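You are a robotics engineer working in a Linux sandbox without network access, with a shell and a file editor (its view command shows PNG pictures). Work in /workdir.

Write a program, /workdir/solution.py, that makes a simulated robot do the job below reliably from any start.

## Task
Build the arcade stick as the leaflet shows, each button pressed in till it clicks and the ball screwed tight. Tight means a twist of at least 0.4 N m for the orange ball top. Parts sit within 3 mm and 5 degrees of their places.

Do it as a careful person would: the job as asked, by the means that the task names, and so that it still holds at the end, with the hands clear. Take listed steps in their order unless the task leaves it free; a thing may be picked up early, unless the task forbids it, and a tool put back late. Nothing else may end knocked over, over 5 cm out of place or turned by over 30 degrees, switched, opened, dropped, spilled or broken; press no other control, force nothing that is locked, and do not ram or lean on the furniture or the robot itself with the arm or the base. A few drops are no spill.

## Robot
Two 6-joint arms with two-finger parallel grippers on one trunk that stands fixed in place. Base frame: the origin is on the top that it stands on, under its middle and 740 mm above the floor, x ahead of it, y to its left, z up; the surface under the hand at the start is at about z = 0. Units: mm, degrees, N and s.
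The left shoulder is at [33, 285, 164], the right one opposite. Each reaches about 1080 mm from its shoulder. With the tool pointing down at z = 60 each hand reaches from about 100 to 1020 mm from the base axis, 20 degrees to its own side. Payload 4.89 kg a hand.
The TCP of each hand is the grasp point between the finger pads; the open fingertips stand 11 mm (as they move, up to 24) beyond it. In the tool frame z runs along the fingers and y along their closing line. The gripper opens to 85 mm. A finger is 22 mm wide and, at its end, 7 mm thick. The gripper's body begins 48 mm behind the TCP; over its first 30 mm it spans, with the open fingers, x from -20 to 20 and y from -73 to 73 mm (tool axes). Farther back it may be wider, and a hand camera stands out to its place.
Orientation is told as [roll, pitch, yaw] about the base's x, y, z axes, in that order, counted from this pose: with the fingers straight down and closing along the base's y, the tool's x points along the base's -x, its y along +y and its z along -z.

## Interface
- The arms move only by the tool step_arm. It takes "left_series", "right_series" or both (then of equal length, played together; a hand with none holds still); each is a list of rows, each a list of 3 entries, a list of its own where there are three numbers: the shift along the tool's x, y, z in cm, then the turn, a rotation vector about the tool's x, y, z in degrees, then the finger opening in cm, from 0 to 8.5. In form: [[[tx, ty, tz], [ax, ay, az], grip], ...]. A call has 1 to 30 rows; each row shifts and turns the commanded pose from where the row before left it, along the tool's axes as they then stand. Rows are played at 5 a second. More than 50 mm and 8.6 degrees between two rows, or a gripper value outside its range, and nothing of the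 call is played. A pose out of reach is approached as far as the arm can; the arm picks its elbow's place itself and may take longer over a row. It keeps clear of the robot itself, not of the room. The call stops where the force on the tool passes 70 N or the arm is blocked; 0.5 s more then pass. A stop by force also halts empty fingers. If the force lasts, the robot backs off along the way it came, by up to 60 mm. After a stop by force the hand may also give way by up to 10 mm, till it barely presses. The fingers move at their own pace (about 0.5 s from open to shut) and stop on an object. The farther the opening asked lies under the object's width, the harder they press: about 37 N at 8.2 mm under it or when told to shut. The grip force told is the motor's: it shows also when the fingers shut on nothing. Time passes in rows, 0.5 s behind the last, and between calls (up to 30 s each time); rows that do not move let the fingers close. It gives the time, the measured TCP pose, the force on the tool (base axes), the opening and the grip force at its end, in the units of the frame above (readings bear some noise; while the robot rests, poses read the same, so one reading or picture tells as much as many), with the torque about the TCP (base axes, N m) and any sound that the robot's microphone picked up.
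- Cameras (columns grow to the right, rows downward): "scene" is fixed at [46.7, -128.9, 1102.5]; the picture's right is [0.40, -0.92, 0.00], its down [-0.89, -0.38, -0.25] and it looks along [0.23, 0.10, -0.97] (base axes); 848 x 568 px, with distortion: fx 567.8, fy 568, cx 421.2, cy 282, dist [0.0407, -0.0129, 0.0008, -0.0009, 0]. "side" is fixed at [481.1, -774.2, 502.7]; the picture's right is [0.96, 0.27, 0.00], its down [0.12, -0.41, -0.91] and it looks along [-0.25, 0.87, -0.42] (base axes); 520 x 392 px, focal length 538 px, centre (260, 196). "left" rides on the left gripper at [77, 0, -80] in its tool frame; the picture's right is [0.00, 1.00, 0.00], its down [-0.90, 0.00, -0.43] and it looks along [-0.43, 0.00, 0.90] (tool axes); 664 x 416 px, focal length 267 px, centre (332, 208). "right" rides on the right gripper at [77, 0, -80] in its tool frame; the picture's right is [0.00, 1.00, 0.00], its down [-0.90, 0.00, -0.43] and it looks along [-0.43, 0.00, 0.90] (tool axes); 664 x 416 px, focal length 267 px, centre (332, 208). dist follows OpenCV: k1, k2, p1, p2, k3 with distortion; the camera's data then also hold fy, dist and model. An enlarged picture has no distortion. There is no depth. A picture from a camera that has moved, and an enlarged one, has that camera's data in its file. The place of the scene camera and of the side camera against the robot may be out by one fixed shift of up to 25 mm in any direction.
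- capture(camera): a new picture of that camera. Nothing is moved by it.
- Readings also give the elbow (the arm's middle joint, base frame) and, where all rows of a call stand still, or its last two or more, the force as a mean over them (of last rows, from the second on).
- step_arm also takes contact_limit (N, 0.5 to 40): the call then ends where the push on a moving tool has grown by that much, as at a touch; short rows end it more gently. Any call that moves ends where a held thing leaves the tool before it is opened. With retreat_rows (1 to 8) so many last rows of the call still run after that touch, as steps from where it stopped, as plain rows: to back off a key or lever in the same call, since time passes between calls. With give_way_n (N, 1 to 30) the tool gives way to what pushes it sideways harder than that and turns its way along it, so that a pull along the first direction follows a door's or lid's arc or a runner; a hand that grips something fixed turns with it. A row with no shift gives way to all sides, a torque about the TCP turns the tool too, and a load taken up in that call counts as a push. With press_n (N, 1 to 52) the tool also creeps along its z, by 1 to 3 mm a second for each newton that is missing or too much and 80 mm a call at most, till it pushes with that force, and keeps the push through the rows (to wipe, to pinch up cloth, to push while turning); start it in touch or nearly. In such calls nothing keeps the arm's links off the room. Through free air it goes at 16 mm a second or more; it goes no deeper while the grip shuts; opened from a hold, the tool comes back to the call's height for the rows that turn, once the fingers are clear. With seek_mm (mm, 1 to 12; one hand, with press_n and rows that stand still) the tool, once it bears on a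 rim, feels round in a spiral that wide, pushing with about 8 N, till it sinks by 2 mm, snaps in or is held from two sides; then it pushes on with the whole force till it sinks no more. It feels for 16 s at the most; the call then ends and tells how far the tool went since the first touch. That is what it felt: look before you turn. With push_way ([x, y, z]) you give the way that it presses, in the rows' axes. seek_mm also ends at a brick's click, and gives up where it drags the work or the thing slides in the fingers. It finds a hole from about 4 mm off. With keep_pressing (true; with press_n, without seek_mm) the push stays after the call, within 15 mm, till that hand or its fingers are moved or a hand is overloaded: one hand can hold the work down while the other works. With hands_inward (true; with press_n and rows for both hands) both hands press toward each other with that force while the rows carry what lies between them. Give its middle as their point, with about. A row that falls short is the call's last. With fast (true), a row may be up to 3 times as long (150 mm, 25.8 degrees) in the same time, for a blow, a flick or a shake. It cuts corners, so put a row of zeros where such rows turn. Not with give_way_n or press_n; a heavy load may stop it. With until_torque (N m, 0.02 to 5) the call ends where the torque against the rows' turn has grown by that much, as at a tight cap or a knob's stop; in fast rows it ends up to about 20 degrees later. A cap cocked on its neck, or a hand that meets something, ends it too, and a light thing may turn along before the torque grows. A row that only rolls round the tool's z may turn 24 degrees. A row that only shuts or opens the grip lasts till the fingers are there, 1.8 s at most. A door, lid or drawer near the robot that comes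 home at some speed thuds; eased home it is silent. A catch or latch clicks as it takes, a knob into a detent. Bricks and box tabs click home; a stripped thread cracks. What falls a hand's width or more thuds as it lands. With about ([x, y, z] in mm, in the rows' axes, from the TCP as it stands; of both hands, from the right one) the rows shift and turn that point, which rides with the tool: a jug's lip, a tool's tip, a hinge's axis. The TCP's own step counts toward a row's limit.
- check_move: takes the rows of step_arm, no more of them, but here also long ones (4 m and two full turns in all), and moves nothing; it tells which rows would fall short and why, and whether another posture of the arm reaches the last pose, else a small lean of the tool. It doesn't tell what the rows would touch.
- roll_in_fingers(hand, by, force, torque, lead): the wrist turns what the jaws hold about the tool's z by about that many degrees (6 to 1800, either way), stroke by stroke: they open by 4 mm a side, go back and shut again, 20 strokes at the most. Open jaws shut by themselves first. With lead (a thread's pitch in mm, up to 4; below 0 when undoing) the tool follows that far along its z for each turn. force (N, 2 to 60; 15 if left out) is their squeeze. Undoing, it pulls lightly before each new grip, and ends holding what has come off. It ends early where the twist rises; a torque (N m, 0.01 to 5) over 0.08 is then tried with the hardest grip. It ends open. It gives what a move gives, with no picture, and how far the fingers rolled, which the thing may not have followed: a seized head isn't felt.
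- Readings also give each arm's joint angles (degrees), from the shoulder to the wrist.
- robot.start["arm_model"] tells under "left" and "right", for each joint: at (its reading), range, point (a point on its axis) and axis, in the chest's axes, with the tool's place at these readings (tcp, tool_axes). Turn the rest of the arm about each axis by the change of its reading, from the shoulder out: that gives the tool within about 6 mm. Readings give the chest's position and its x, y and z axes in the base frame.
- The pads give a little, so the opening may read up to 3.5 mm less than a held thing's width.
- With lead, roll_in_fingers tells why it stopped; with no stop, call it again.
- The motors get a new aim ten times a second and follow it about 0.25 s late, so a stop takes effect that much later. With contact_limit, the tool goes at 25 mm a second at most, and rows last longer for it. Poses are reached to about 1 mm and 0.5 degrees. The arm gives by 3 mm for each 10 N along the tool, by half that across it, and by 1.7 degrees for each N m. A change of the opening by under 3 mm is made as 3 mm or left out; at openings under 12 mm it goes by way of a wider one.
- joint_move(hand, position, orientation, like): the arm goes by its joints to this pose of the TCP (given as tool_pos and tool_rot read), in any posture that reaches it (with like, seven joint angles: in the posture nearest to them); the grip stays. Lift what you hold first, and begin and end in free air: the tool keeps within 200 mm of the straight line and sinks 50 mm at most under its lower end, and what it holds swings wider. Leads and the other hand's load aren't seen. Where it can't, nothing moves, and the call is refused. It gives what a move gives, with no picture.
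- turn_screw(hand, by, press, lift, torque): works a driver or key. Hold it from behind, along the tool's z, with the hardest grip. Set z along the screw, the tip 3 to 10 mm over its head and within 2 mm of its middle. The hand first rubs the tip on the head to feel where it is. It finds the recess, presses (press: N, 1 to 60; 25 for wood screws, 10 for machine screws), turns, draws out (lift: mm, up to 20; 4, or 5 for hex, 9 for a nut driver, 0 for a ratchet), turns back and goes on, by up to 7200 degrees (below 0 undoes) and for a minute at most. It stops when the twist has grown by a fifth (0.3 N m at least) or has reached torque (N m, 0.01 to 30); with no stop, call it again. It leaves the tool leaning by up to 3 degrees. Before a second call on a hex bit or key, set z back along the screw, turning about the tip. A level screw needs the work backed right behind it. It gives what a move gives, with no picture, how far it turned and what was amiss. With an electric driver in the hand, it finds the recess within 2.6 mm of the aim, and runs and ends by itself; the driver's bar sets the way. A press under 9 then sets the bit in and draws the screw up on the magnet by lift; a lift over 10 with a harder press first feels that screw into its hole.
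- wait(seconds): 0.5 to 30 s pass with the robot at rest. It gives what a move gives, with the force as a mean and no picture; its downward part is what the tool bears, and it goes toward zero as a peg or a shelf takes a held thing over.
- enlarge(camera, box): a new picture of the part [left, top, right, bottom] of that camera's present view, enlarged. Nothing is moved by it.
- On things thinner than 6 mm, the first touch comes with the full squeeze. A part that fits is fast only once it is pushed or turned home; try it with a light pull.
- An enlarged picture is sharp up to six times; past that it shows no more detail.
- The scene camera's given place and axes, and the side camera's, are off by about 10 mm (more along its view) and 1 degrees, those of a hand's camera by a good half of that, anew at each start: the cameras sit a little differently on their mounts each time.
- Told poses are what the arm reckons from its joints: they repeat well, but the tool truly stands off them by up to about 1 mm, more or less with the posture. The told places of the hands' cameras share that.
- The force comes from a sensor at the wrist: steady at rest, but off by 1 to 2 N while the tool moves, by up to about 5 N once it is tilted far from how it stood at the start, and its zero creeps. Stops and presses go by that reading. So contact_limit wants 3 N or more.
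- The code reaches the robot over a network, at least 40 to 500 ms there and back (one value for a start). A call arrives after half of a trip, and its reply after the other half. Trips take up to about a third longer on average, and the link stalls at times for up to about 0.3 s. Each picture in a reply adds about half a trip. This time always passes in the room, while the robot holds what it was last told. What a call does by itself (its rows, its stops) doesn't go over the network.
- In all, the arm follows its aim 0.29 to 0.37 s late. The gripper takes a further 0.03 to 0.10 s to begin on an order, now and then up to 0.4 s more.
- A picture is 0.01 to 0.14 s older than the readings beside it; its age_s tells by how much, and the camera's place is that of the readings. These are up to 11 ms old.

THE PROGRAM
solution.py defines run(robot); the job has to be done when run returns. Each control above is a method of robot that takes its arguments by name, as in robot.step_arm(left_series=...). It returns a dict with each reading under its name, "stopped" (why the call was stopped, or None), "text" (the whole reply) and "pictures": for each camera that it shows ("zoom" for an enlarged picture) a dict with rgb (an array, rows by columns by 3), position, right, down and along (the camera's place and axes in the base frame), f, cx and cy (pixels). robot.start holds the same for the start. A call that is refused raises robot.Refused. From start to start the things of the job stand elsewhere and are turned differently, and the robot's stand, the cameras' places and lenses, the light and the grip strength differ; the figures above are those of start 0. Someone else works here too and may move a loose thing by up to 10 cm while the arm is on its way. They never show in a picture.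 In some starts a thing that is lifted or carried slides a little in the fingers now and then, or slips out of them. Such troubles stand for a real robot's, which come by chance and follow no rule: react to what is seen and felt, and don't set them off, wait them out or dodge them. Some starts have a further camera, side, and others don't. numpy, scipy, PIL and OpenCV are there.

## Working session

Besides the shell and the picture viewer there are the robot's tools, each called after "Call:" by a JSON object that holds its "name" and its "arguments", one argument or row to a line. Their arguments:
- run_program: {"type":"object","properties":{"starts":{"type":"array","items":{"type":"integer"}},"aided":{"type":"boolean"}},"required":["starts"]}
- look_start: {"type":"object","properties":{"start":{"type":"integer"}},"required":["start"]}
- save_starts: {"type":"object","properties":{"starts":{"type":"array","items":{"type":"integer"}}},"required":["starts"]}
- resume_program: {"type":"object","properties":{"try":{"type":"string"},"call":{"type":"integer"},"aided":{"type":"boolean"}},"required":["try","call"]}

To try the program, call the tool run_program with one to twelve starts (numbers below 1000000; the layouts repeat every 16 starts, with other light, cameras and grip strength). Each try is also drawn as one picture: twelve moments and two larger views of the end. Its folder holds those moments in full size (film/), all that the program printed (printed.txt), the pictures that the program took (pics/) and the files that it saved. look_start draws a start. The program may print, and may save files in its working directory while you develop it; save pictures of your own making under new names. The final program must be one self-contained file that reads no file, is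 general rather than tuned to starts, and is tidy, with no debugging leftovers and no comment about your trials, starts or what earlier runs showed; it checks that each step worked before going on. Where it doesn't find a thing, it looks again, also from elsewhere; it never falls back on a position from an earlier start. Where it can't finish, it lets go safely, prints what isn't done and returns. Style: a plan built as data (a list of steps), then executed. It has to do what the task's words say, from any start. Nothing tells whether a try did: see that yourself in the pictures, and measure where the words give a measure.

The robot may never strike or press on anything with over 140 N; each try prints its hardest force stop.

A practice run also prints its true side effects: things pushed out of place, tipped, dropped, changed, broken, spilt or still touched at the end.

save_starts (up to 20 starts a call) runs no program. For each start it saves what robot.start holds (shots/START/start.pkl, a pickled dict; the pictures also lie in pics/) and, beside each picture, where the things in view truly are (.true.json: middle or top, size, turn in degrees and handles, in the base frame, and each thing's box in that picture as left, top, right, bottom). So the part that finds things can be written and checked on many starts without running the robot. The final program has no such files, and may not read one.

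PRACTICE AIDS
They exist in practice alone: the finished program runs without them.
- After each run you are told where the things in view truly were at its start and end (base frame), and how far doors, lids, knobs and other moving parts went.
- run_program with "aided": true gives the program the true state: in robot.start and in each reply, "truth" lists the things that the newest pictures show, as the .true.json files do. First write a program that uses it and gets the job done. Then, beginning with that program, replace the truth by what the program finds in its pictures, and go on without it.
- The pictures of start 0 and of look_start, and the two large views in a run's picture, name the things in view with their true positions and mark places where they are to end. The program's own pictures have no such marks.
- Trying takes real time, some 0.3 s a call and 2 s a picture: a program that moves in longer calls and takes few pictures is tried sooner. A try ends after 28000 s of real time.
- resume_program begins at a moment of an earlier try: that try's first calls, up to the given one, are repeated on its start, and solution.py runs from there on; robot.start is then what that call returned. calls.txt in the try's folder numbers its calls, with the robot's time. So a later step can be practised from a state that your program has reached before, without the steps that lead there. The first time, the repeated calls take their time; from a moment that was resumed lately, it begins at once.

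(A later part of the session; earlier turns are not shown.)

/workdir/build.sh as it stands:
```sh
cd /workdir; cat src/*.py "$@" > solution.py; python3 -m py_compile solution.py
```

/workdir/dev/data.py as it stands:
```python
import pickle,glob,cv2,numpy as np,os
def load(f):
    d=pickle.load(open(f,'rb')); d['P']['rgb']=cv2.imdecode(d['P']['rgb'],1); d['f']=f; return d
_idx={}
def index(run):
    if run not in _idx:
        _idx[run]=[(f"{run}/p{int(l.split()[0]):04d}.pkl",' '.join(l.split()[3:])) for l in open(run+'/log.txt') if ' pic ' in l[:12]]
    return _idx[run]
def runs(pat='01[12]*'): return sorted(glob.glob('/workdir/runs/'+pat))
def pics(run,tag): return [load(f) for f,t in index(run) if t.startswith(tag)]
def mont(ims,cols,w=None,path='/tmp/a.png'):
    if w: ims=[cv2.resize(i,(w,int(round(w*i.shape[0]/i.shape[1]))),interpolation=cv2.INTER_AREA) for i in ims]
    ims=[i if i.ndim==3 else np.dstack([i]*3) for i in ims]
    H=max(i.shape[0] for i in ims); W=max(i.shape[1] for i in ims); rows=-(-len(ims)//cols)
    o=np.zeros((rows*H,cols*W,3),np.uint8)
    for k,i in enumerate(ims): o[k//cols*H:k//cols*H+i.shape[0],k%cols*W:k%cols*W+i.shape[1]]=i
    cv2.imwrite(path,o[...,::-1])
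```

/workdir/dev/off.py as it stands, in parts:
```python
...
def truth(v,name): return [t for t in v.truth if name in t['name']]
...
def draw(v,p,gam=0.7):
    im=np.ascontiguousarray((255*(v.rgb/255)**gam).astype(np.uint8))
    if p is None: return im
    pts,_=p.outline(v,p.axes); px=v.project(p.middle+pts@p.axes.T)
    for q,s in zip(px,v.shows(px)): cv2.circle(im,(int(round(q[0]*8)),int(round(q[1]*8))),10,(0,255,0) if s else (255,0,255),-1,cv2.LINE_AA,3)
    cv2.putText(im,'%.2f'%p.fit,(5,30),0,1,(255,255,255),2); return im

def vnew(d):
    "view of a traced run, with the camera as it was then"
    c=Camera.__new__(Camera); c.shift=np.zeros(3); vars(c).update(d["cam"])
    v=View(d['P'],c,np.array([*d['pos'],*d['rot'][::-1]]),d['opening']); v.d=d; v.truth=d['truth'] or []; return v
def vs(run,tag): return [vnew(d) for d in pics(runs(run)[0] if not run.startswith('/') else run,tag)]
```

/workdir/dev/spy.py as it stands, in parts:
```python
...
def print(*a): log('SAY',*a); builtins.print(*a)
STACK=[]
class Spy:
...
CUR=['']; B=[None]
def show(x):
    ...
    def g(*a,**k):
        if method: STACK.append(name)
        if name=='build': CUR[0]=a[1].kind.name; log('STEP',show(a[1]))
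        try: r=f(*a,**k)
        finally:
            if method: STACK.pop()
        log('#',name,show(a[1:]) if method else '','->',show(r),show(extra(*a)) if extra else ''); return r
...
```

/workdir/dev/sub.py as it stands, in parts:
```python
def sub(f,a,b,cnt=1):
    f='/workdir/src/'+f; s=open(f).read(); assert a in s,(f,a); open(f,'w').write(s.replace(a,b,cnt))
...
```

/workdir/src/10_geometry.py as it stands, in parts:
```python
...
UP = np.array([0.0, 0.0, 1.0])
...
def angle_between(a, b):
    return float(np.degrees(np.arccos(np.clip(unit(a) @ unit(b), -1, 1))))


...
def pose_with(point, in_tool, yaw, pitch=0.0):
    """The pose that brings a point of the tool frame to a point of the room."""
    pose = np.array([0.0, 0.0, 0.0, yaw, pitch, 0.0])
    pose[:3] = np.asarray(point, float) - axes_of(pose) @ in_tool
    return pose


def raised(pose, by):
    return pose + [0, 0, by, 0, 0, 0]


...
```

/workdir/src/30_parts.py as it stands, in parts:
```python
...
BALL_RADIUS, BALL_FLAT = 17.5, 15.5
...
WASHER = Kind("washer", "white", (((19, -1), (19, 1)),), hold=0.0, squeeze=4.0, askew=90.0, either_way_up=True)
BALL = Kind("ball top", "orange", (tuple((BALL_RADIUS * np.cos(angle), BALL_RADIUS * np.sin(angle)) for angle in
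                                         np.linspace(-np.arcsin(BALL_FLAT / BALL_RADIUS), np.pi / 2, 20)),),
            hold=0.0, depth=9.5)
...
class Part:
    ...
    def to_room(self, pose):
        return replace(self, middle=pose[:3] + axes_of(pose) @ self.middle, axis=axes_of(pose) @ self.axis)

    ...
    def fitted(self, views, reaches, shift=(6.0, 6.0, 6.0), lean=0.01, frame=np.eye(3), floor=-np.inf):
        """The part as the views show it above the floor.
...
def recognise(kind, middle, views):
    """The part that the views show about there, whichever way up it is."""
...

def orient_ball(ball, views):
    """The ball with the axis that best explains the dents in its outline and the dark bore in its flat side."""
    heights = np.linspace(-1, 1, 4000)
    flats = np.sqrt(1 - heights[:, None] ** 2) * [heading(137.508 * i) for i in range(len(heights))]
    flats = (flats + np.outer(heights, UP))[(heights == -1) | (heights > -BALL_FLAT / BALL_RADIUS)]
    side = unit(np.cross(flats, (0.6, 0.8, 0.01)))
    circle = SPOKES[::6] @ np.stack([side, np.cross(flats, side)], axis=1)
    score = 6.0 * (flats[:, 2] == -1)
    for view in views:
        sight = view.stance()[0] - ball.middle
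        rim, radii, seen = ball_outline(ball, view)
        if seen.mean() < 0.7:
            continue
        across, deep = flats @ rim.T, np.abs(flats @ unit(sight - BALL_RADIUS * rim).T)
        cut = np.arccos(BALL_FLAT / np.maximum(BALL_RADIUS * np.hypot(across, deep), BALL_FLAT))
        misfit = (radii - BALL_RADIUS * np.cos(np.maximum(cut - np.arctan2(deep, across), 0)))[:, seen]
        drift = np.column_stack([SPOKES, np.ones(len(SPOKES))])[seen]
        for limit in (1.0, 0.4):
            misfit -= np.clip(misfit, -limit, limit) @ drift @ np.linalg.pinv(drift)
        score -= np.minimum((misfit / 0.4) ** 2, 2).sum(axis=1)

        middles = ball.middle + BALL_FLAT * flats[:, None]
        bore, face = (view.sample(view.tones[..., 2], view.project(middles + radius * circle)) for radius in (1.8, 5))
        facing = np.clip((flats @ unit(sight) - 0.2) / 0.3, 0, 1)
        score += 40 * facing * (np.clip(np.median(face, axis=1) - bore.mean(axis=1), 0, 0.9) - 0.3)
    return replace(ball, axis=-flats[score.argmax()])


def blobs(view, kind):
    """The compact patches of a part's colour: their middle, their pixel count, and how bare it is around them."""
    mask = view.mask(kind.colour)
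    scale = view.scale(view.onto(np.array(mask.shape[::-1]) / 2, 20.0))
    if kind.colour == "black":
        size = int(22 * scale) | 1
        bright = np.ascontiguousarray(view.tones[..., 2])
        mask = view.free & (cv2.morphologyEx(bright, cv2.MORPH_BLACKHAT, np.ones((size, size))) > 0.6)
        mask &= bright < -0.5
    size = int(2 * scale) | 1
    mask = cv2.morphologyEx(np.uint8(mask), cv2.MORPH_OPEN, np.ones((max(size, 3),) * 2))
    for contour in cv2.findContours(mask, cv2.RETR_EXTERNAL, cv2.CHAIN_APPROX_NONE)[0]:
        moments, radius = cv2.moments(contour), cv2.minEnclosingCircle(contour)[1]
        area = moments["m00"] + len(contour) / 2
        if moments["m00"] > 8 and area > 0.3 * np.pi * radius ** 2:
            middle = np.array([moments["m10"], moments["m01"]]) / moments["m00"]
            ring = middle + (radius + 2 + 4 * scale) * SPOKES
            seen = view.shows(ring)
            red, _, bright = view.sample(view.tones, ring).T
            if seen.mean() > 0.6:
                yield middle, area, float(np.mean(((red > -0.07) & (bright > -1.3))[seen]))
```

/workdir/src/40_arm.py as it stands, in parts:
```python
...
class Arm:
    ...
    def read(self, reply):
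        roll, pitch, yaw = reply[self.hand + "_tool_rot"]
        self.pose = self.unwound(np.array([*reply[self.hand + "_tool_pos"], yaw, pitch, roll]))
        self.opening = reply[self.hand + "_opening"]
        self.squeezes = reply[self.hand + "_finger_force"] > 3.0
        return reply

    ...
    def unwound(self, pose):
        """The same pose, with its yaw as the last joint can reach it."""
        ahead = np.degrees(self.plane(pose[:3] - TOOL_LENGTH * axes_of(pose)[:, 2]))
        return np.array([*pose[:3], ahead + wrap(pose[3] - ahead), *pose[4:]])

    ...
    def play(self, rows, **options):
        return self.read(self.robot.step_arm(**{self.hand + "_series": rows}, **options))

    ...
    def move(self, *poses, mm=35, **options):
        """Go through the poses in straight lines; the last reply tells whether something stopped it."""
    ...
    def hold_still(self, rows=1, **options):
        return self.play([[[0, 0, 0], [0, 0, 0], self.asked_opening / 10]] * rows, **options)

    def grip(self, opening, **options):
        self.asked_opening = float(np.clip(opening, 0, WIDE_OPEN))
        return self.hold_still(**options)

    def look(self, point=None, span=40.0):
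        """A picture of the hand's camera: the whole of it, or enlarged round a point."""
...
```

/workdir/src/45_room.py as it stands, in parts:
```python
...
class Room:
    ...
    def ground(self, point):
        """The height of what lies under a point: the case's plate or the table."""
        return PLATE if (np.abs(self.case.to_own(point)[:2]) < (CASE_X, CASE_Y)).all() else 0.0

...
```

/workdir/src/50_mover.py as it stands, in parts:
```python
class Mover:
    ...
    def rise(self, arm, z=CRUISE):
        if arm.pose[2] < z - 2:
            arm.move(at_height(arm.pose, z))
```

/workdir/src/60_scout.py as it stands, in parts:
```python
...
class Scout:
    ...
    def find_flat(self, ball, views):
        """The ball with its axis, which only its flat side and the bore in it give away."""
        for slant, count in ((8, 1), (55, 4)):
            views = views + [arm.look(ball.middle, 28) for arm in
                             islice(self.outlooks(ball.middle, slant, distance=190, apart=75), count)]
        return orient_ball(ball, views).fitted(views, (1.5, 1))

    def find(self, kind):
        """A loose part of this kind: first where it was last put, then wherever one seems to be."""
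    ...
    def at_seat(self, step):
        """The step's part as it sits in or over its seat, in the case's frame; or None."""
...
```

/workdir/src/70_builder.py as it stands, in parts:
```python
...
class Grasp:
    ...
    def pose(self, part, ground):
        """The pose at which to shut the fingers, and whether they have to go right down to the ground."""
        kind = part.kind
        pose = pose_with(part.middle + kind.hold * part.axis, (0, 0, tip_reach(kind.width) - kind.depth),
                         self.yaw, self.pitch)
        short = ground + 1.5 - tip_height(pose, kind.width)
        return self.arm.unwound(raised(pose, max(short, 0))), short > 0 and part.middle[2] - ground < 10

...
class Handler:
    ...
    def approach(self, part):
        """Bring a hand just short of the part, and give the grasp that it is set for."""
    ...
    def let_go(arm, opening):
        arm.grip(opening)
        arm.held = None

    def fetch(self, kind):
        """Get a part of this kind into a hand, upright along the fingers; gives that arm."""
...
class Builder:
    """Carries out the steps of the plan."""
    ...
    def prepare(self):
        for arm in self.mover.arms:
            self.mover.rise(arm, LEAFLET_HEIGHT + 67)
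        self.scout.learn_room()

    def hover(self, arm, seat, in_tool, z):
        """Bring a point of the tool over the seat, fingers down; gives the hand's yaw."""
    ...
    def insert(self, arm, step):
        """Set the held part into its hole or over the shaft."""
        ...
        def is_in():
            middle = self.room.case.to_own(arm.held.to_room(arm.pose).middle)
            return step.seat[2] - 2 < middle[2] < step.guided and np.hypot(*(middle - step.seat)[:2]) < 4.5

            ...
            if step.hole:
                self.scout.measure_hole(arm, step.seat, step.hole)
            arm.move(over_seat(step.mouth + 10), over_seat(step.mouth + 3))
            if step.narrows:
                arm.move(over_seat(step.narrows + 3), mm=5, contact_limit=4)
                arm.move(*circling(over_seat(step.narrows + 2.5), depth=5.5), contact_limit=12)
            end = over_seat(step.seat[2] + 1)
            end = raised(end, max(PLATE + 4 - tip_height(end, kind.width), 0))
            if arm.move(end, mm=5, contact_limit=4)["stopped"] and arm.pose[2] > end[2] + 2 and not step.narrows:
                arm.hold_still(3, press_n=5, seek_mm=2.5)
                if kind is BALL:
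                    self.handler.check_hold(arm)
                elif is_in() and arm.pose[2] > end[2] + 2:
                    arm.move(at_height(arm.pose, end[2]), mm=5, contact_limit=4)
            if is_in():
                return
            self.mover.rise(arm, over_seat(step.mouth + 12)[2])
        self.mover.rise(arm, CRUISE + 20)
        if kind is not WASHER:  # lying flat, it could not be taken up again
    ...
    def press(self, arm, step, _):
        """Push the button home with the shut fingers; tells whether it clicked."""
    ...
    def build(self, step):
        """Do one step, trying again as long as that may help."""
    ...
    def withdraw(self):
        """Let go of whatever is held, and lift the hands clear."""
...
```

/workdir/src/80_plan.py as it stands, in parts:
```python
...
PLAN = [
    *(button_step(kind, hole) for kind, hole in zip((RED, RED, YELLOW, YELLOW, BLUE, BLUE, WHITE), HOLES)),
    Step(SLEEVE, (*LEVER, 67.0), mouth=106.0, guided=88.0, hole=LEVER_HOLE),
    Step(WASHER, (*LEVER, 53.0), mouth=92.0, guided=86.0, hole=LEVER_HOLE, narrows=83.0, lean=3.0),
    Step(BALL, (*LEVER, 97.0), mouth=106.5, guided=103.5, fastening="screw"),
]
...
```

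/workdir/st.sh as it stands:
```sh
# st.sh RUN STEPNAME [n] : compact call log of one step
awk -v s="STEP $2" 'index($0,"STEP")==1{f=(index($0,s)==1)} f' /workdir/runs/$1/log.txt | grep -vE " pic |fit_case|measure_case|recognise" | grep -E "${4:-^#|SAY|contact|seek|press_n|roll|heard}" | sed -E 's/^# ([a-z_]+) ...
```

```bash
cd /workdir; ./st.sh 025_start16 washer 14 '^#|SAY|step'; echo; ./st.sh 025_start19 ball 40; echo; grep -E "STEP|fit_case|seek" runs/025_start29/log.txt | awk '/fit_case/{k=sprintf("%d %d",substr($4,2)+.5,$5+.5); if(k==p)next; p=k} {print}' | cut -c1-200 | head -40
```

```text
  371 r step 9 [289.6,382.3,136.2] [0.0,-0.1,-74.9] F [0.0,0.0,1.0] op 85.1 0.1
  375 r step 12 [268.7,355.2,136.7] [0.2,0.0,-0.1] F [0.5,0.5,0.4] op 85.1 0.1
inspect <washer [297.2 354.3  23.3] ax[  0   0 100] fit0.96> 
  378 r step 1 [268.8,355.2,136.5] [0.2,0.0,-0.1] F [0.5,0.6,0.4] op 52.5 0.1
  380 r step 4 [297.8,354.4,135.1] [0.1,0.0,-15.1] F [-0.5,0.0,1.0] op 52.5 0.0
  381 r step 2 cl=8 [296.9,354.2,69.3] [0.1,-0.1,-15.1] F [0.0,0.2,1.2] op 52.5 0.0
approach <right yaw-15 p0 turn0> 
  383 r step 1 [296.5,354.0,60.2] [-0.2,0.2,-14.7] F [0.2,0.2,1.4] op 52.5 0.0
  384 r step 4 cl=5 [297.0,354.3,34.9] [0.1,-0.1,-15.2] F [0.1,0.1,1.0] op 52.5 0.1
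  385 r step 1 [296.9,354.3,34.8] [0.0,0.0,-15.1] F [-0.3,0.4,1.0] op 34.6 1.6 : the held thing left the tool
  386 r step 1 [296.9,354.3,34.7] [0.0,0.0,-15.1] F [-0.5,0.2,1.0] op 51.5 0.0
SAY washer: the washer did not come with the fingers
  387 r step 4 [296.8,354.6,154.6] [0.1,0.0,-15.1] F [0.0,0.4,0.5] op 51.5 0.0
  389 r step 8 [269.1,173.9,171.7] [0.1,0.0,-15.1] F [-0.2,0.7,1.0] op 51.5 0.1

find_flat <ball top [432.1  52.   16.1] ax[82 -4 57] fit0.85> 
inspect <ball top [432.1  52.   16.1] ax[82 -4 57] fit0.85> 
  506 r step 3 cl=8 [445.2,50.5,63.4] [0.3,15.1,-3.1] F [-0.7,-0.4,0.8] op 48.9 0.0
approach <right yaw-3 p15 turn-55> 
  509 r step 4 cl=5 [436.3,51.9,29.0] [0.3,15.1,-3.1] F [0.1,-0.7,0.3] op 48.9 0.0
pick <right yaw-3 p15 turn-55> <ball top [ 0.5  0.  13.4] ax[-64   0 -76] fit0.96>
check_hold <ball top [ 0.5 -0.3 13.6] ax[-64   0 -76] fit0.98>
  515 r step 12 cl=5 [396.9,240.8,41.4] [0.0,-40.0,-0.2] F [1.2,0.6,2.9] op 33.9 18.2
  516 r step 5 cl=3 [396.8,240.2,28.2] [0.1,-40.0,0.2] F [1.3,0.5,3.3] op 33.9 18.2 LIMIT
put_down 
find_flat <ball top [407.4 238.4  17.4] ax[-57   7  82] fit0.84> 
inspect <ball top [407.4 238.4  17.4] ax[-57   7  82] fit0.84> 
  551 r step 3 cl=8 [379.8,241.9,56.6] [0.1,-35.0,-7.3] F [1.4,0.8,2.5] op 49.2 0.1
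approach <right yaw353 p-35 turn35> 
  554 r step 4 cl=5 [401.2,239.0,28.9] [0.0,-35.4,-6.8] F [0.4,0.0,1.6] op 49.2 0.1
pick <right yaw353 p-35 turn35> <ball top [ 1.1  0.  13.4] ax[  -1    0 -100] fit0.92>
check_hold <ball top [ 1.1 -0.3 13.5] ax[  -1    0 -100] fit1.00>
check_hold <ball top [ 1.1 -0.3 13.6] ax[  -1    0 -100] fit0.97>
  565 r step 3 cl=4 [297.9,66.3,121.5] [0.1,-0.5,0.4] F [-0.1,-0.1,2.0] op 34.5 18.7 LIMIT
  566 r step 3 press_n=5 seek_mm=2.5 [297.2,69.3,121.4] [0.0,-0.5,0.2] F [-0.7,-1.1,5.9] op 34.5 18.1 went: [-0.7,2.8,-0.1]
check_hold <ball top [ 1.1 -0.3 13.5] ax[  -1    0 -100] fit0.91>
check_hold <ball top [ 1.1 -0.3 13.5] ax[  -1    0 -100] fit0.99>
  573 r step 3 cl=4 [298.3,66.1,121.5] [-0.1,-0.6,0.1] F [0.5,-0.5,1.3] op 34.5 18.3 LIMIT
  574 r step 3 press_n=5 seek_mm=2.5 [297.8,68.6,121.3] [0.2,-0.7,0.4] F [-1.7,-1.6,6.5] op 34.5 18.8 went: [-0.5,2.7,0.0]
check_hold <ball top [ 1.1 -0.3 13.5] ax[  -1    0 -100] fit0.96>
check_hold <ball top [ 1.  -0.4 13.3] ax[  -1    0 -100] fit0.92>
  581 r step 12 cl=5 [121.2,135.7,44.1] [0.1,-0.6,-0.2] F [1.0,-0.2,0.8] op 34.5 18.4
  582 r step 5 cl=3 [121.0,135.7,30.2] [0.1,-0.6,-0.2] F [0.2,-0.3,2.9] op 34.5 18.1 LIMIT
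put_down 
SAY ball top: the ball top did not go in
at_seat 
find_flat <ball top [123.4 137.7  16. ] ax[  0   0 100] fit0.96> 
inspect <ball top [123.4 137.7  16. ] ax[  0   0 100] fit0.96> 
  622 r step 3 cl=8 [123.7,137.3,64.6] [0.1,-0.1,0.0] F [0.9,-0.6,0.0] op 48.9 0.1
approach <right yaw0 p0 turn0> 
  625 r step 4 cl=5 [123.3,137.0,29.1] [-0.4,0.0,0.0] F [0.5,-0.7,0.8] op 48.9 0.1
pick <right yaw0 p0 turn0> <ball top [-0.3  0.  13.1] ax[   1   -1 -100] fit0.91>
check_hold <ball top [-0.3 -0.3 13.3] ax[   1   -1 -100] fit1.00>
check_hold <ball top [-0.3 -0.3 13.3] ax[   1   -1 -100] fit0.97>
  636 r step 3 cl=4 [296.7,66.7,117.6] [0.2,0.3,0.5] F [0.5,-0.4,0.4] op 33.9 18.1 LIMIT

# fit_case  -> <250.0 35.3 0.26> 0.98 
STEP red button(3.0, -12.0, 45.0)
STEP red button(-40.0, -12.0, 45.0)
# fit_case  -> <249.7 35.6 0.36> 0.89 
# fit_case  -> <248.9 36.1 0.38> 0.62 
  105 r step 3 press_n=5 seek_mm=2.5 t 115.4 [211.1, 23.3, 75.6] [-0.2, 0.5, 1.3] F [0.1, -1.2, 1.2] Tz -0.01 op 32.7 20.3 the right tool went since the first touch: [1.2, 0.5, 0.2] stopped in row 3 (
# fit_case  -> <249.7 35.6 0.27> 0.82 
STEP yellow button(11.0, -53.0, 45.0)
# fit_case  -> <249.8 35.4 0.25> 0.92 
  148 r step 3 press_n=5 seek_mm=2.5 t 177.0 [261.5, -18.7, 76.5] [0.2, 0.5, 1.2] F [1.8, 4.6, 1.2] Tz 0.0 op 33.3 20.5 the right tool went since the first touch: [0.0, -0.6, 1.0]
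# fit_case  -> <249.7 35.5 0.38> 0.97 
STEP yellow button(-32.0, -53.0, 45.0)
# fit_case  -> <249.0 35.1 0.36> 0.59 
# fit_case  -> <249.5 36.0 0.32> 0.93 
STEP blue button(11.0, -94.0, 45.0)
# fit_case  -> <249.4 35.1 0.26> 0.91 
# fit_case  -> <249.5 35.1 0.25> 1.00 
# fit_case  -> <249.4 35.4 0.32> 0.74 
STEP blue button(-32.0, -94.0, 45.0)
# fit_case  -> <249.5 36.0 0.36> 0.86 
# fit_case  -> <249.0 35.3 0.24> 0.60 
# fit_case  -> <249.3 35.7 0.36> 0.79 
STEP white button(52.0, 36.0, 45.0)
# fit_case  -> <249.8 35.1 0.27> 0.98 
STEP sleeve(-4.0, 82.0, 67.0)
# fit_case  -> <250.5 34.9 0.20> 0.96 
STEP washer(-4.0, 82.0, 53.0)
# fit_case  -> <250.3 35.4 0.29> 0.97 
STEP ball top(-4.0, 82.0, 97.0)
# fit_case  -> <250.7 35.1 0.07> 0.86 
  502 r step 3 press_n=5 seek_mm=2.5 t 577.3 [245.0, 114.5, 115.1] [-0.4, 0.2, 2.0] F [3.2, -3.7, 5.0] Tz 0.03 op 33.7 19.9 the right tool went since the first touch: [-1.1, -2.6, -0.3]
# fit_case  -> <249.3 32.6 0.80> 0.98 
```

```bash
cd /workdir; for d in runs/02[45]*; do awk '/^STEP/{s=$2" "$3} /seek_mm/{split(p,a,/[][]/); split($0,b,/[][]/); split(a[2],x,", "); split(b[2],y,", "); printf "%s z %.1f -> %.1f dxy %.1f %.1f %s\n", substr(s,1,6), x[3], y[3], y[1]-x[1], y[2]-x[2], ($0~/it sank/?"sank":"")} /^  [0-9]+ . step/{p=$0}' $d/log.txt; done | sort | awk '{printf "%s%s", $0, (NR%2?" | ":"\n")}'
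```

```text
ball t z 114.4 -> 114.4 dxy 0.0 0.0 sank | ball t z 115.0 -> 115.0 dxy 0.0 0.0 sank
ball t z 115.0 -> 115.0 dxy 0.1 -0.1 sank | ball t z 115.1 -> 115.1 dxy 0.0 0.0 sank
ball t z 115.4 -> 115.1 dxy -1.0 -2.8  | ball t z 115.4 -> 115.4 dxy -0.1 0.0 sank
ball t z 115.6 -> 115.5 dxy -0.1 0.0 sank | ball t z 115.6 -> 115.6 dxy 0.0 0.0 sank
ball t z 116.0 -> 116.0 dxy 0.0 -0.1 sank | ball t z 116.2 -> 116.2 dxy 0.0 0.0 sank
ball t z 116.3 -> 116.3 dxy -0.1 0.0 sank | ball t z 117.6 -> 114.8 dxy -0.5 0.0 sank
ball t z 119.5 -> 115.2 dxy -1.1 -0.7 sank | ball t z 120.1 -> 115.9 dxy -0.7 -0.7 sank
ball t z 120.2 -> 115.6 dxy -0.7 -0.1 sank | ball t z 120.6 -> 115.3 dxy -1.9 0.1 sank
ball t z 121.5 -> 121.3 dxy -0.5 2.5  | ball t z 121.5 -> 121.4 dxy -0.7 3.0 
blue b z 83.7 -> 75.4 dxy 0.3 -1.2 sank | blue b z 84.5 -> 74.8 dxy 0.8 -0.8 sank
blue b z 84.5 -> 75.5 dxy 1.1 0.3 sank | red bu z 83.1 -> 74.9 dxy 0.8 -0.1 sank
red bu z 83.8 -> 75.7 dxy 0.7 -0.1 sank | red bu z 83.9 -> 75.3 dxy -0.1 0.3 sank
red bu z 83.9 -> 75.6 dxy 1.4 0.5 sank | red bu z 84.3 -> 75.4 dxy 0.5 -0.1 sank
red bu z 84.3 -> 75.7 dxy -0.8 -0.2  | red bu z 84.3 -> 75.7 dxy 0.2 -0.3 sank
red bu z 84.5 -> 75.3 dxy 1.0 -0.5 sank | red bu z 84.5 -> 75.4 dxy 1.1 0.7 sank
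red bu z 84.5 -> 75.9 dxy 0.4 1.3 sank | red bu z 84.8 -> 75.8 dxy 0.8 0.2 sank
red bu z 85.0 -> 75.6 dxy 1.4 -0.6 sank | red bu z 85.0 -> 75.9 dxy 1.4 -0.3 sank
red bu z 85.1 -> 75.6 dxy 1.5 0.1 sank | sleeve z 116.5 -> 87.6 dxy 0.0 -0.6 sank
sleeve z 116.8 -> 88.0 dxy 0.4 0.2 sank | sleeve z 117.2 -> 88.0 dxy 0.1 -1.0 sank
sleeve z 117.2 -> 88.2 dxy -0.3 -0.7 sank | sleeve z 117.6 -> 88.7 dxy -0.3 -0.7 sank
sleeve z 93.0 -> 87.8 dxy 0.1 -0.8 sank | white  z 86.6 -> 76.3 dxy -0.4 -1.0 
yellow z 84.0 -> 75.5 dxy -0.2 0.1 sank | yellow z 84.1 -> 76.2 dxy 0.7 -0.6 sank
yellow z 84.1 -> 76.5 dxy -0.1 -0.6  | yellow z 84.2 -> 75.7 dxy -0.2 0.8 sank
yellow z 84.8 -> 76.1 dxy 0.7 0.7 sank | yellow z 85.2 -> 75.6 dxy 0.7 0.7 sank
yellow z 92.4 -> 75.7 dxy 1.2 1.6 sank | 
```

```bash
cd /workdir; cat > /tmp/t20.py <<'E'
exec(open('/workdir/dev/off.py').read())
V=vs('025_start19','find_flatZ ball top'); I=vs('025_start19','inspectZ ball top')
print(len(V),len(I))
for v in I+V: 
    t=truth(v,'ball'); print(v.d['tag'],v.pose.round(0),t[0]['centre'] if t else None,t[0]['tilt'] if t else None)
mont([draw(v,None) for v in I[:2]+V[:5]+I[2:4]+V[5:8]],4,330)
E
python3 /tmp/t20.py
```

```text
13 6
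inspectZ ball top [423.  22. 137.  75.  -0.  -0.] [433.0, 52.0, 17.0] 0
inspectZ ball top [401.  51. 136.   0.   0.  -0.] [433.0, 52.0, 17.0] 0
inspectZ ball top [376. 240. 136.   0.  -0.   0.] [407.0, 239.0, 18.0] 49
inspectZ ball top [398. 212. 136.  75.   0.   0.] [407.0, 239.0, 18.0] 49
inspectZ ball top [113. 107. 135.  75.   0.   0.] [124.0, 138.0, 17.0] 0
inspectZ ball top [ 91. 135. 135.   0.  -0.  -0.] [124.0, 138.0, 17.0] 0
find_flatZ ball top [451.  51. 101.   0.  20.   0.] [433.0, 52.0, 17.0] 0
find_flatZ ball top [383.  53.  87.  -0. -27.  -0.] [433.0, 52.0, 17.0] 0
find_flatZ ball top [419. 101.  88. -75. -27.   0.] [433.0, 52.0, 17.0] 0
find_flatZ ball top [419.   4.  88.  75. -27.   0.] [433.0, 52.0, 17.0] 0
find_flatZ ball top [412. 256. 104.  75.  20.  -0.] [407.0, 239.0, 18.0] 49
find_flatZ ball top [394. 190.  90.  75. -27.   0.] [407.0, 239.0, 18.0] 49
find_flatZ ball top [357. 238.  90.   0. -27.   0.] [407.0, 239.0, 18.0] 49
find_flatZ ball top [394. 288.  90. -75. -27.   0.] [407.0, 239.0, 18.0] 49
find_flatZ ball top [ 452.  264.   90. -150.  -27.   -0.] [407.0, 239.0, 18.0] 49
find_flatZ ball top [142. 138. 102.   0.  20.   0.] [124.0, 138.0, 17.0] 0
find_flatZ ball top [111. 187.  88. -75. -27.  -0.] [124.0, 138.0, 17.0] 0
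find_flatZ ball top [124.  88.  87.  90. -27.  -0.] [124.0, 138.0, 17.0] 0
find_flatZ ball top [173. 124.  88. 165. -27.  -0.] [124.0, 138.0, 17.0] 0
```

View /tmp/a.png

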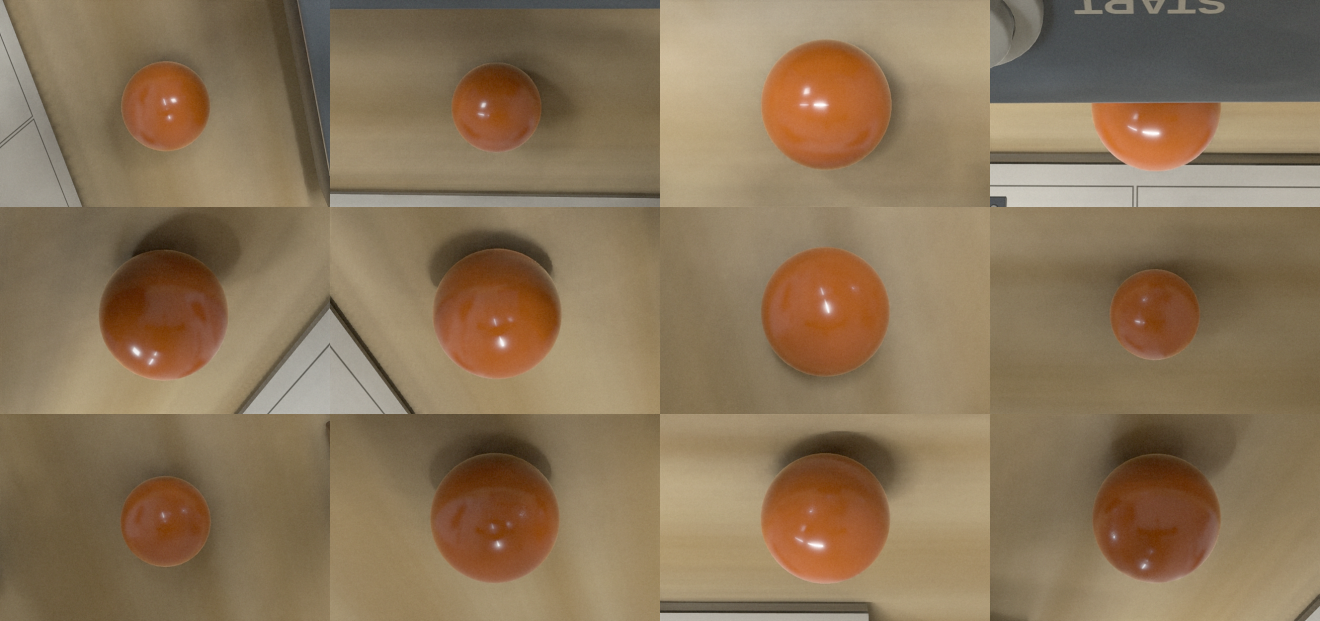

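```bash
cd /workdir; cat dev/data.py; cat > /tmp/t21.py <<'E'
exec(open('/workdir/dev/off.py').read())
import os,re
sets=[]
for r in sorted(glob.glob('/workdir/runs/01[4-9]*')+glob.glob('/workdir/runs/02*')):
    cur=[]
    for f in sorted(glob.glob(r+'/p[0-9]*.pkl')):
        d=pickle.load(open(f,'rb'))
        if d['tag']=='inspectZ ball top' and cur and cur[-1][0].startswith('find'): sets.append((r,cur)); cur=[]
        if d['tag'] in('inspectZ ball top','find_flatZ ball top'): cur.append((d['tag'],f))
    if cur and cur[-1][0].startswith('find'): sets.append((r,cur))
sets=[(r,[f for t,f in c if t.startswith('insp')][-2:]+[f for t,f in c if t.startswith('find')]) for r,c in sets]
pickle.dump(sets,open('/tmp/ballsets.pkl','wb')); print(len(sets))
E
python3 /tmp/t21.py; cat > /tmp/t22.py <<'E'
exec(open('/workdir/dev/off.py').read())
def ld(f):
    d=pickle.load(open(f,'rb')); d['P']['rgb']=cv2.imdecode(d['P']['rgb'],1); return vnew(d)
def one(a):
    r,fs=a; V=[ld(f) for f in fs]; t=truth(V[0],'ball')[0]
    b=recognise(BALL,np.array(t['centre'],float)+(1,1,0),V[:2]); 
    f=b.fitted(V,(1.5,1))
    o=orient_ball(b,V)
    return '%s n%d tilt %3d z2 %.1f zall %.1f est %3.0f'%(r[14:],len(V),t['tilt'],b.middle[2],f.middle[2],o.tilt)
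from multiprocessing import Pool
out=Pool(4).map(one,pickle.load(open('/tmp/ballsets.pkl','rb')))
for a,b in zip(out[::2],out[1::2]+['']): print(a,' | ',b)
E
nproc; python3 /tmp/t22.py
```

```text
import pickle,glob,cv2,numpy as np,os
def load(f):
    d=pickle.load(open(f,'rb')); d['P']['rgb']=cv2.imdecode(d['P']['rgb'],1); d['f']=f; return d
_idx={}
def index(run):
    if run not in _idx:
        _idx[run]=[(f"{run}/p{int(l.split()[0]):04d}.pkl",' '.join(l.split()[3:])) for l in open(run+'/log.txt') if ' pic ' in l[:12]]
    return _idx[run]
def runs(pat='01[12]*'): return sorted(glob.glob('/workdir/runs/'+pat))
def pics(run,tag): return [load(f) for f,t in index(run) if t.startswith(tag)]
def mont(ims,cols,w=None,path='/tmp/a.png'):
    if w: ims=[cv2.resize(i,(w,int(round(w*i.shape[0]/i.shape[1]))),interpolation=cv2.INTER_AREA) for i in ims]
    ims=[i if i.ndim==3 else np.dstack([i]*3) for i in ims]
    H=max(i.shape[0] for i in ims); W=max(i.shape[1] for i in ims); rows=-(-len(ims)//cols)
    o=np.zeros((rows*H,cols*W,3),np.uint8)
    for k,i in enumerate(ims): o[k//cols*H:k//cols*H+i.shape[0],k%cols*W:k%cols*W+i.shape[1]]=i
    cv2.imwrite(path,o[...,::-1])
47
2
014_start0 n4 tilt   0 z2 15.9 zall 15.9 est   0  |  014_start9 n6 tilt  85 z2 17.1 zall 17.3 est  84
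014_start9 n5 tilt  85 z2 16.9 zall 17.2 est  88  |  014_start9 n6 tilt  89 z2 68.8 zall 68.9 est  88
014_start9 n5 tilt  89 z2 16.4 zall 16.9 est  91  |  014_start9 n4 tilt  89 z2 16.4 zall 16.6 est  88
014_start9 n5 tilt  89 z2 16.3 zall 16.8 est  88  |  014_start9 n5 tilt  89 z2 16.1 zall 16.9 est  87
014_start9 n5 tilt  89 z2 16.3 zall 16.9 est  87  |  015_start9 n6 tilt  85 z2 17.0 zall 17.3 est  86
015_start9 n5 tilt   0 z2 15.9 zall 16.0 est   0  |  016_start1 n5 tilt   0 z2 16.1 zall 16.1 est   0
016_start11 n5 tilt   0 z2 15.2 zall 15.8 est   0  |  016_start14 n6 tilt   0 z2 15.9 zall 16.0 est   0
016_start15 n4 tilt   0 z2 16.3 zall 16.3 est   0  |  016_start15 n3 tilt 108 z2 16.8 zall 17.2 est 106
016_start15 n3 tilt 108 z2 17.1 zall 17.1 est 106  |  016_start15 n4 tilt 108 z2 17.3 zall 17.4 est   0
016_start15 n3 tilt 108 z2 17.1 zall 17.4 est 106  |  016_start15 n3 tilt 108 z2 16.5 zall 17.2 est   0
016_start15 n4 tilt 108 z2 16.6 zall 17.2 est   0  |  016_start15 n4 tilt   0 z2 15.7 zall 16.1 est   0
016_start15 n4 tilt   0 z2 15.5 zall 15.9 est   0  |  016_start15 n5 tilt   0 z2 15.8 zall 16.2 est   0
016_start3 n5 tilt   0 z2 15.8 zall 16.0 est   0  |  024_start12 n5 tilt   0 z2 16.6 zall 16.6 est   0
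024_start12 n6 tilt   0 z2 15.8 zall 15.9 est   0  |  024_start2 n5 tilt   0 z2 16.5 zall 16.1 est   0
024_start4 n6 tilt   0 z2 16.2 zall 16.4 est   0  |  024_start4 n6 tilt   0 z2 16.1 zall 16.2 est   0
024_start5 n6 tilt   0 z2 16.7 zall 16.2 est   0  |  024_start6 n6 tilt   0 z2 15.7 zall 16.2 est   0
024_start7 n7 tilt   0 z2 15.5 zall 15.7 est  76  |  024_start8 n6 tilt   0 z2 16.3 zall 16.2 est   0
024_start9 n7 tilt  85 z2 16.7 zall 17.0 est  82  |  024_start9 n5 tilt   0 z2 15.9 zall 16.2 est   0
025_start16 n5 tilt   0 z2 15.8 zall 16.0 est   0  |  025_start17 n6 tilt   0 z2 15.7 zall 16.3 est   0
025_start19 n6 tilt   0 z2 15.6 zall 16.1 est  55  |  025_start19 n7 tilt  49 z2 17.7 zall 17.4 est  35
025_start19 n6 tilt   0 z2 15.4 zall 16.0 est   0  |  025_start26 n7 tilt   0 z2 15.5 zall 15.8 est   0
025_start27 n6 tilt   0 z2 15.9 zall 16.1 est   0  |  025_start29 n7 tilt   0 z2 15.8 zall 16.1 est   0
025_start30 n7 tilt   0 z2 15.0 zall 15.6 est   0  |  025_start31 n6 tilt   0 z2 15.6 zall 16.0 est   0
025_start31 n6 tilt   0 z2 16.6 zall 15.9 est   0  |  
```

```bash
cd /workdir; cat > /tmp/t22.py <<'E'
exec(open('/workdir/dev/off.py').read())
src=open('/workdir/src/30_parts.py').read(); a=src.index('def orient_ball'); b=src.index('def blobs')
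exec(src[a:b].replace('return replace(ball, axis=-flats[score.argmax()])','return flats,score'))
def ld(f):
    d=pickle.load(open(f,'rb')); d['P']['rgb']=cv2.imdecode(d['P']['rgb'],1); return vnew(d)
def one(a):
    r,fs=a; V=[ld(f) for f in fs]; t=truth(V[0],'ball')[0]
    b=recognise(BALL,np.array(t['centre'],float)+(1,1,0),V[:2]); 
    f=b.fitted(V,(1.5,1))
    fl,s=orient_ball(f,V); i=s[1:].argmax()+1
    return t['tilt'],'%s n%d t%3d z%.1f est%3.0f m%4.0f'%(r[14:].replace('start',''),len(V),t['tilt'],f.middle[2]%52,angle_between(-fl[i],UP),s[i]-s[0]+6)
from multiprocessing import Pool
out=[o for _,o in sorted(Pool(2).map(one,pickle.load(open('/tmp/ballsets.pkl','rb'))))]
for i in range(0,len(out),3): print(' | '.join(out[i:i+3]))
E
python3 /tmp/t22.py
```

```text
014_0 n4 t  0 z15.9 est 51 m   3 | 015_9 n5 t  0 z16.0 est 51 m   2 | 016_1 n5 t  0 z16.1 est 69 m   2
016_11 n5 t  0 z15.8 est 60 m   1 | 016_14 n6 t  0 z16.0 est 56 m   4 | 016_15 n4 t  0 z15.9 est 58 m   2
016_15 n4 t  0 z16.1 est 78 m   2 | 016_15 n4 t  0 z16.3 est 97 m   1 | 016_15 n5 t  0 z16.2 est 40 m   0
016_3 n5 t  0 z16.0 est 77 m   2 | 024_12 n5 t  0 z16.6 est 55 m   0 | 024_12 n6 t  0 z15.9 est 77 m   1
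024_2 n5 t  0 z16.1 est 71 m   1 | 024_4 n6 t  0 z16.2 est 76 m   2 | 024_4 n6 t  0 z16.4 est 71 m   1
024_5 n6 t  0 z16.2 est 76 m   1 | 024_6 n6 t  0 z16.2 est 33 m   0 | 024_7 n7 t  0 z15.7 est 76 m   4
024_8 n6 t  0 z16.2 est 52 m   5 | 024_9 n5 t  0 z16.2 est 59 m   5 | 025_16 n5 t  0 z16.0 est 41 m   0
025_17 n6 t  0 z16.3 est 52 m   5 | 025_19 n6 t  0 z16.0 est 47 m   1 | 025_19 n6 t  0 z16.1 est 55 m  12
025_26 n7 t  0 z15.8 est 28 m  -1 | 025_27 n6 t  0 z16.1 est 62 m   1 | 025_29 n7 t  0 z16.1 est 30 m  -0
025_30 n7 t  0 z15.6 est 44 m   0 | 025_31 n6 t  0 z15.9 est 72 m   1 | 025_31 n6 t  0 z16.0 est 71 m   2
025_19 n7 t 49 z17.4 est 35 m  10 | 014_9 n5 t 85 z17.2 est 87 m  40 | 014_9 n6 t 85 z17.3 est 84 m  31
015_9 n6 t 85 z17.3 est 86 m  29 | 024_9 n7 t 85 z17.0 est 82 m  28 | 014_9 n4 t 89 z16.6 est 88 m  20
014_9 n5 t 89 z16.8 est 88 m  42 | 014_9 n5 t 89 z16.9 est 87 m  51 | 014_9 n5 t 89 z16.9 est 87 m  55
014_9 n5 t 89 z16.9 est 91 m  35 | 014_9 n6 t 89 z16.9 est 88 m  24 | 016_15 n3 t108 z17.1 est106 m   7
016_15 n3 t108 z17.2 est106 m   6 | 016_15 n3 t108 z17.2 est106 m   8 | 016_15 n3 t108 z17.4 est106 m   6
016_15 n4 t108 z17.2 est108 m   6 | 016_15 n4 t108 z17.4 est108 m   7
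```

```bash
cd /workdir; cat dev/sub.py; grep -ho "heard: [a-z ,]*" runs/02[45]*/log.txt | sort | uniq -c; grep -h " roll " runs/025_start16/log.txt | cut -c1-420; python3 - <<'E'
exec(open('dev/sub.py').read())
sub('src/30_parts.py','''def orient_ball(ball, views):
    """The ball with the axis that best explains the dents in its outline and the dark bore in its flat side."""''','''def orient_ball(ball, views, ground):
    """The ball with the axis that best explains its height, the dents in its outline and the bore in its flat side."""''')
sub('src/30_parts.py','''    score = 6.0 * (flats[:, 2] == -1)
''','''    score = np.clip(20 * (ground + BALL_RADIUS - 0.55 - ball.middle[2]), -10, 25) * (flats[:, 2] == -1)
''')
sub('src/60_scout.py','''        return orient_ball(ball, views).fitted(views, (1.5, 1))''','''        ball = ball.fitted(views, (1.5, 1))
        return orient_ball(ball, views, self.room.ground(ball.middle)).fitted(views, (1.5, 1))''')
sub('src/70_builder.py','''            if arm.move(end, mm=5, contact_limit=4)["stopped"] and arm.pose[2] > end[2] + 2 and not step.narrows:
                arm.hold_still(3, press_n=5, seek_mm=2.5)
''','''            caught = arm.move(end, mm=5, contact_limit=4)["stopped"] and arm.pose[2] > end[2] + 2
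            if caught and not step.narrows and not (kind is BALL and is_in()):
                arm.hold_still(3, press_n=5, seek_mm=2.5)
''')
E
cat > dev/exp_meas.py <<'E'

def _run(robot):
    b=Builder(robot); b.prepare(); m=b.mover
    def tr(n):
        m.active.look(); return [(x['centre'],x['tilt'],x.get('turned',x.get('turn'))) for x in robot.seen if n in x['name']]
    for step in (PLAN[0],PLAN[6]):
        arm=b.handler.fetch(step.kind); b.insert(arm,step); b.handler.let_go(arm,step.kind.width+7); m.rise(arm,165)
        print('unclicked',show(b.scout.at_seat(step)),tr(step.kind.colour)); print(b.press(m.active,step,None)); m.rise(arm,165); print('clicked',show(b.scout.at_seat(step)),tr(step.kind.colour)); b.room.fitted.append((step.kind,step.seat))
    CUR[0]='washer'
    part=b.scout.find(WASHER); g=b.handler.approach(part); arm=g.arm; pose,_=g.pose(part,0)
    for dz,sq in ((0,4),(3,4),(-3,4),(0,8),(0,2)):
        arm.move(raised(pose,dz),mm=8,contact_limit=5); res=[]
        for k in range(10):
            r=arm.grip(38-sq); res.append((arm.opening,int(r[arm.hand+'_finger_force'])))
            if not arm.squeezes: STACK.append('bad'); arm.look(part.middle,30); res.append(tr('washer')); STACK.pop()
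            arm.grip(52)
        print(dz,sq,*res,tr('washer'))
    m.rise(arm)
    for step in PLAN[7:]: b.build(step)
    arm=m.active; step=PLAN[9]; print([x for x in robot.seen if 'ball' in x['name']])
    arm.grip(49); yaw=b.hover(arm,step.seat,np.zeros(3),165); arm.move(arm.unwound(pose_with(b.room.case.to_room(step.seat),(0,0,13.5),yaw)),mm=8,contact_limit=5); arm.grip(0)
    for way in (1,-1):
      for k in range(8):
        arm.play([[[0,0,0],[0,0,way*0.7],0]]); r=arm.read(robot.wait(seconds=0.5)); print(way,arm.pose[3],r[arm.hand+'_wrist_torque'][2],tr('ball'),tr('case')[0][2])
      arm.grip(49); arm.grip(0)
    arm.grip(49); b.withdraw()
E
./build.sh dev/spy.py dev/exp_meas.py
```

```text
def sub(f,a,b,cnt=1):
    f='/workdir/src/'+f; s=open(f).read(); assert a in s,(f,a); open(f,'w').write(s.replace(a,b,cnt))
def span(f,a,b,new):
    f='/workdir/src/'+f; s=open(f).read(); i=s.index(a); j=s.index(b,i+1) if b else len(s); open(f,'w').write(s[:i]+new+s[j:])
    112 heard: snap 
  499 r roll  by=1080 force=15 torque=0.55 lead=1.0 t 705.2 [295.6, 167.5, 114.0] [-0.4, -0.9, -90.7] F [-0.1, -0.1, 0.7] Tz -0.01 op 49.2 0.1 fingers rolled: 990.0 strokes: 7
  500 r roll  by=1080 force=15 torque=0.55 lead=1.0 t 754.5 [295.3, 167.4, 112.3] [-0.4, 0.4, 16.0] F [-0.5, 0.0, 0.6] Tz -0.01 op 50.2 0.0 fingers rolled: 481.0 strokes: 5 stopped: the twist at the wrist rose to the torque asked forTraceback (most recent call last):
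  File "<stdin>", line 2, in <module>
  File "<string>", line 2, in sub
FileNotFoundError: [Errno 2] No such file or directory: '/workdir/src/src/30_parts.py'
```

Call:
{"name": "run_program", "arguments": {
  "starts": [16],
  "aided": true
}}

```text
start 16: the program ran to its end; ended at 903 s after 595 calls; force stops 0; side effects: none; picture: runs/026_start16/film.png
truly, at the start (base frame, mm): lever sleeve middle [427.0, 174.0, 15.0], turned 111.0 degrees; dust washer middle [297.0, 354.0, 23.0], turned -88.0 degrees; small white button middle [97.0, 116.0, 15.0], turned -126.0 degrees; orange ball top middle [233.0, 444.0, 17.0], turned -169.0 degrees; red arcade button middle [258.0, -115.0, 15.0], turned -64.0 degrees; red arcade button middle [267.0, -196.0, 15.0], turned -107.0 degrees; yellow arcade button middle [381.0, -230.0, 15.0], turned 19.0 degrees; yellow arcade button middle [197.0, -86.0, 15.0], turned 170.0 degrees; blue arcade button middle [425.0, -115.0, 15.0], turned -49.0 degrees; blue arcade button middle [86.0, -138.0, 15.0], turned -104.0 degrees; arcade stick leaflet middle [592.0, 25.0, 133.0], turned -84.0 degrees; arcade stick case middle [300.0, 85.0, 46.0], turned -90.0 degrees; brass nut middle [375.0, -290.0, 6.0], turned -90.0 degrees; brass nut middle [375.0, -345.0, 6.0], turned -90.0 degrees; peg board middle [297.0, 354.0, 13.0], turned -88.0 degrees; keypad leaflet middle [604.0, -510.0, 133.0], turned -90.0 degrees
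truly, at the end (base frame, mm): lever sleeve middle [295.0, 167.0, 67.0], turned 90.0 degrees; dust washer middle [295.0, 167.0, 53.0], turned 96.0 degrees; small white button middle [351.0, 122.0, 45.0], turned -123.0 degrees; orange ball top middle [295.0, 168.0, 98.0], turned 160.0 degrees; red arcade button middle [303.0, 74.0, 45.0], turned -56.0 degrees; red arcade button middle [267.0, -196.0, 15.0], turned -107.0 degrees; yellow arcade button middle [381.0, -230.0, 15.0], turned 19.0 degrees; yellow arcade button middle [197.0, -86.0, 15.0], turned 170.0 degrees; blue arcade button middle [425.0, -115.0, 15.0], turned -49.0 degrees; blue arcade button middle [86.0, -138.0, 15.0], turned -104.0 degrees; arcade stick case middle [300.0, 86.0, 46.0], turned -90.0 degrees; peg board middle [298.0, 355.0, 13.0], turned -89.0 degrees; arcade stick leaflet middle [592.0, 25.0, 133.0], turned -84.0 degrees
unclicked <red button [  3.  -12.   46.2] ax[  0   0 100] fit1.00> [([303.0, 73.0, 46.0], 0, None), ([267.0, -196.0, 15.0], 0, None)]
True
clicked <red button [  2.8 -12.1  45.2] ax[  0   0 100] fit1.00> [([303.0, 73.0, 45.0], 0, None), ([267.0, -196.0, 15.0], 0, None)]
unclicked <white button [51.8 36.3 46.6] ax[  0   0 100] fit1.00> [([352.0, 121.0, 46.0], 0, None)]
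True
clicked <white button [52.  36.  45.2] ax[  0   0 100] fit1.00> [([352.0, 121.0, 45.0], 0, None)]
0 4 (37.6, 17) (37.6, 18) (37.6, 18) (37.6, 18) (37.6, 18) (37.6, 18) (37.6, 18) (37.6, 18) (37.6, 19) (37.6, 18) [([297.0, 354.0, 23.0], 0, None)]
3 4 (37.6, 18) (37.6, 18) (37.6, 17) (37.6, 17) (37.6, 18) (37.6, 18) (37.6, 17) (37.6, 17) (37.6, 18) (37.6, 19) [([298.0, 354.0, 23.0], 0, None)]
-3 4 (37.6, 18) (37.6, 18) (37.6, 18) (37.6, 18) (37.6, 18) (37.6, 19) (37.6, 19) (37.6, 18) (37.6, 18) (37.6, 18) [([298.0, 355.0, 23.0], 0, None)]
0 8 (37.6, 22) (37.6, 22) (37.6, 22) (37.6, 23) (37.6, 22) (37.6, 22) (37.6, 22) (37.6, 22) (37.6, 22) (37.6, 22) [([299.0, 354.0, 23.0], 0, None)]
0 2 (37.6, 16) (37.6, 17) (37.6, 17) (37.6, 17) (37.6, 17) (37.6, 17) (37.6, 17) (37.6, 17) (37.6, 17) (37.6, 17) [([298.0, 354.0, 23.0], 0, None)]
ball top: the ball top is no longer where it was
[{'name': 'orange ball top', 'centre': [296.0, 168.0, 98.0], 'size': [35.0, 35.0, 33.0], 'yaw': 156.0, 'tilt': 0, 'foot_top_z': [82.0, 115.0]}]
1 -0.3999999999999915 0.28 [([296.0, 168.0, 98.0], 0, None)] None
1 -1.3000000000000114 0.3 [([296.0, 168.0, 98.0], 0, None)] None
1 -1.7999999999999972 0.24 [([296.0, 168.0, 98.0], 0, None)] None
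1 -2.79999999999999 0.18 [([296.0, 168.0, 98.0], 0, None)] None
1 -3.399999999999995 -0.2 [([296.0, 168.0, 98.0], 0, None)] None
1 -3.999999999999986 0.32 [([296.0, 168.0, 98.0], 0, None)] None
1 -4.70000000000001 0.26 [([296.0, 168.0, 98.0], 0, None)] None
1 -5.400000000000002 -0.06 [([296.0, 168.0, 98.0], 0, None)] None
-1 -4.999999999999989 -0.2 [([296.0, 168.0, 98.0], 0, None)] None
-1 -4.600000000000005 -0.34 [([296.0, 168.0, 98.0], 0, None)] None
-1 -3.699999999999992 -0.34 [([296.0, 168.0, 98.0], 0, None)] None
-1 -3.3999999999999844 0.0 [([296.0, 168.0, 98.0], 0, None)] None
-1 -2.5000000000000107 -0.12 [([296.0, 168.0, 98.0], 0, None)] None
-1 -1.6999999999999993 -0.06 [([296.0, 168.0, 98.0], 0, None)] None
-1 -0.899999999999995 -0.09 [([296.0, 168.0, 98.0], 0, None)] None
-1 -0.19999999999998863 -0.12 [([296.0, 168.0, 98.0], 0, None)] None
```

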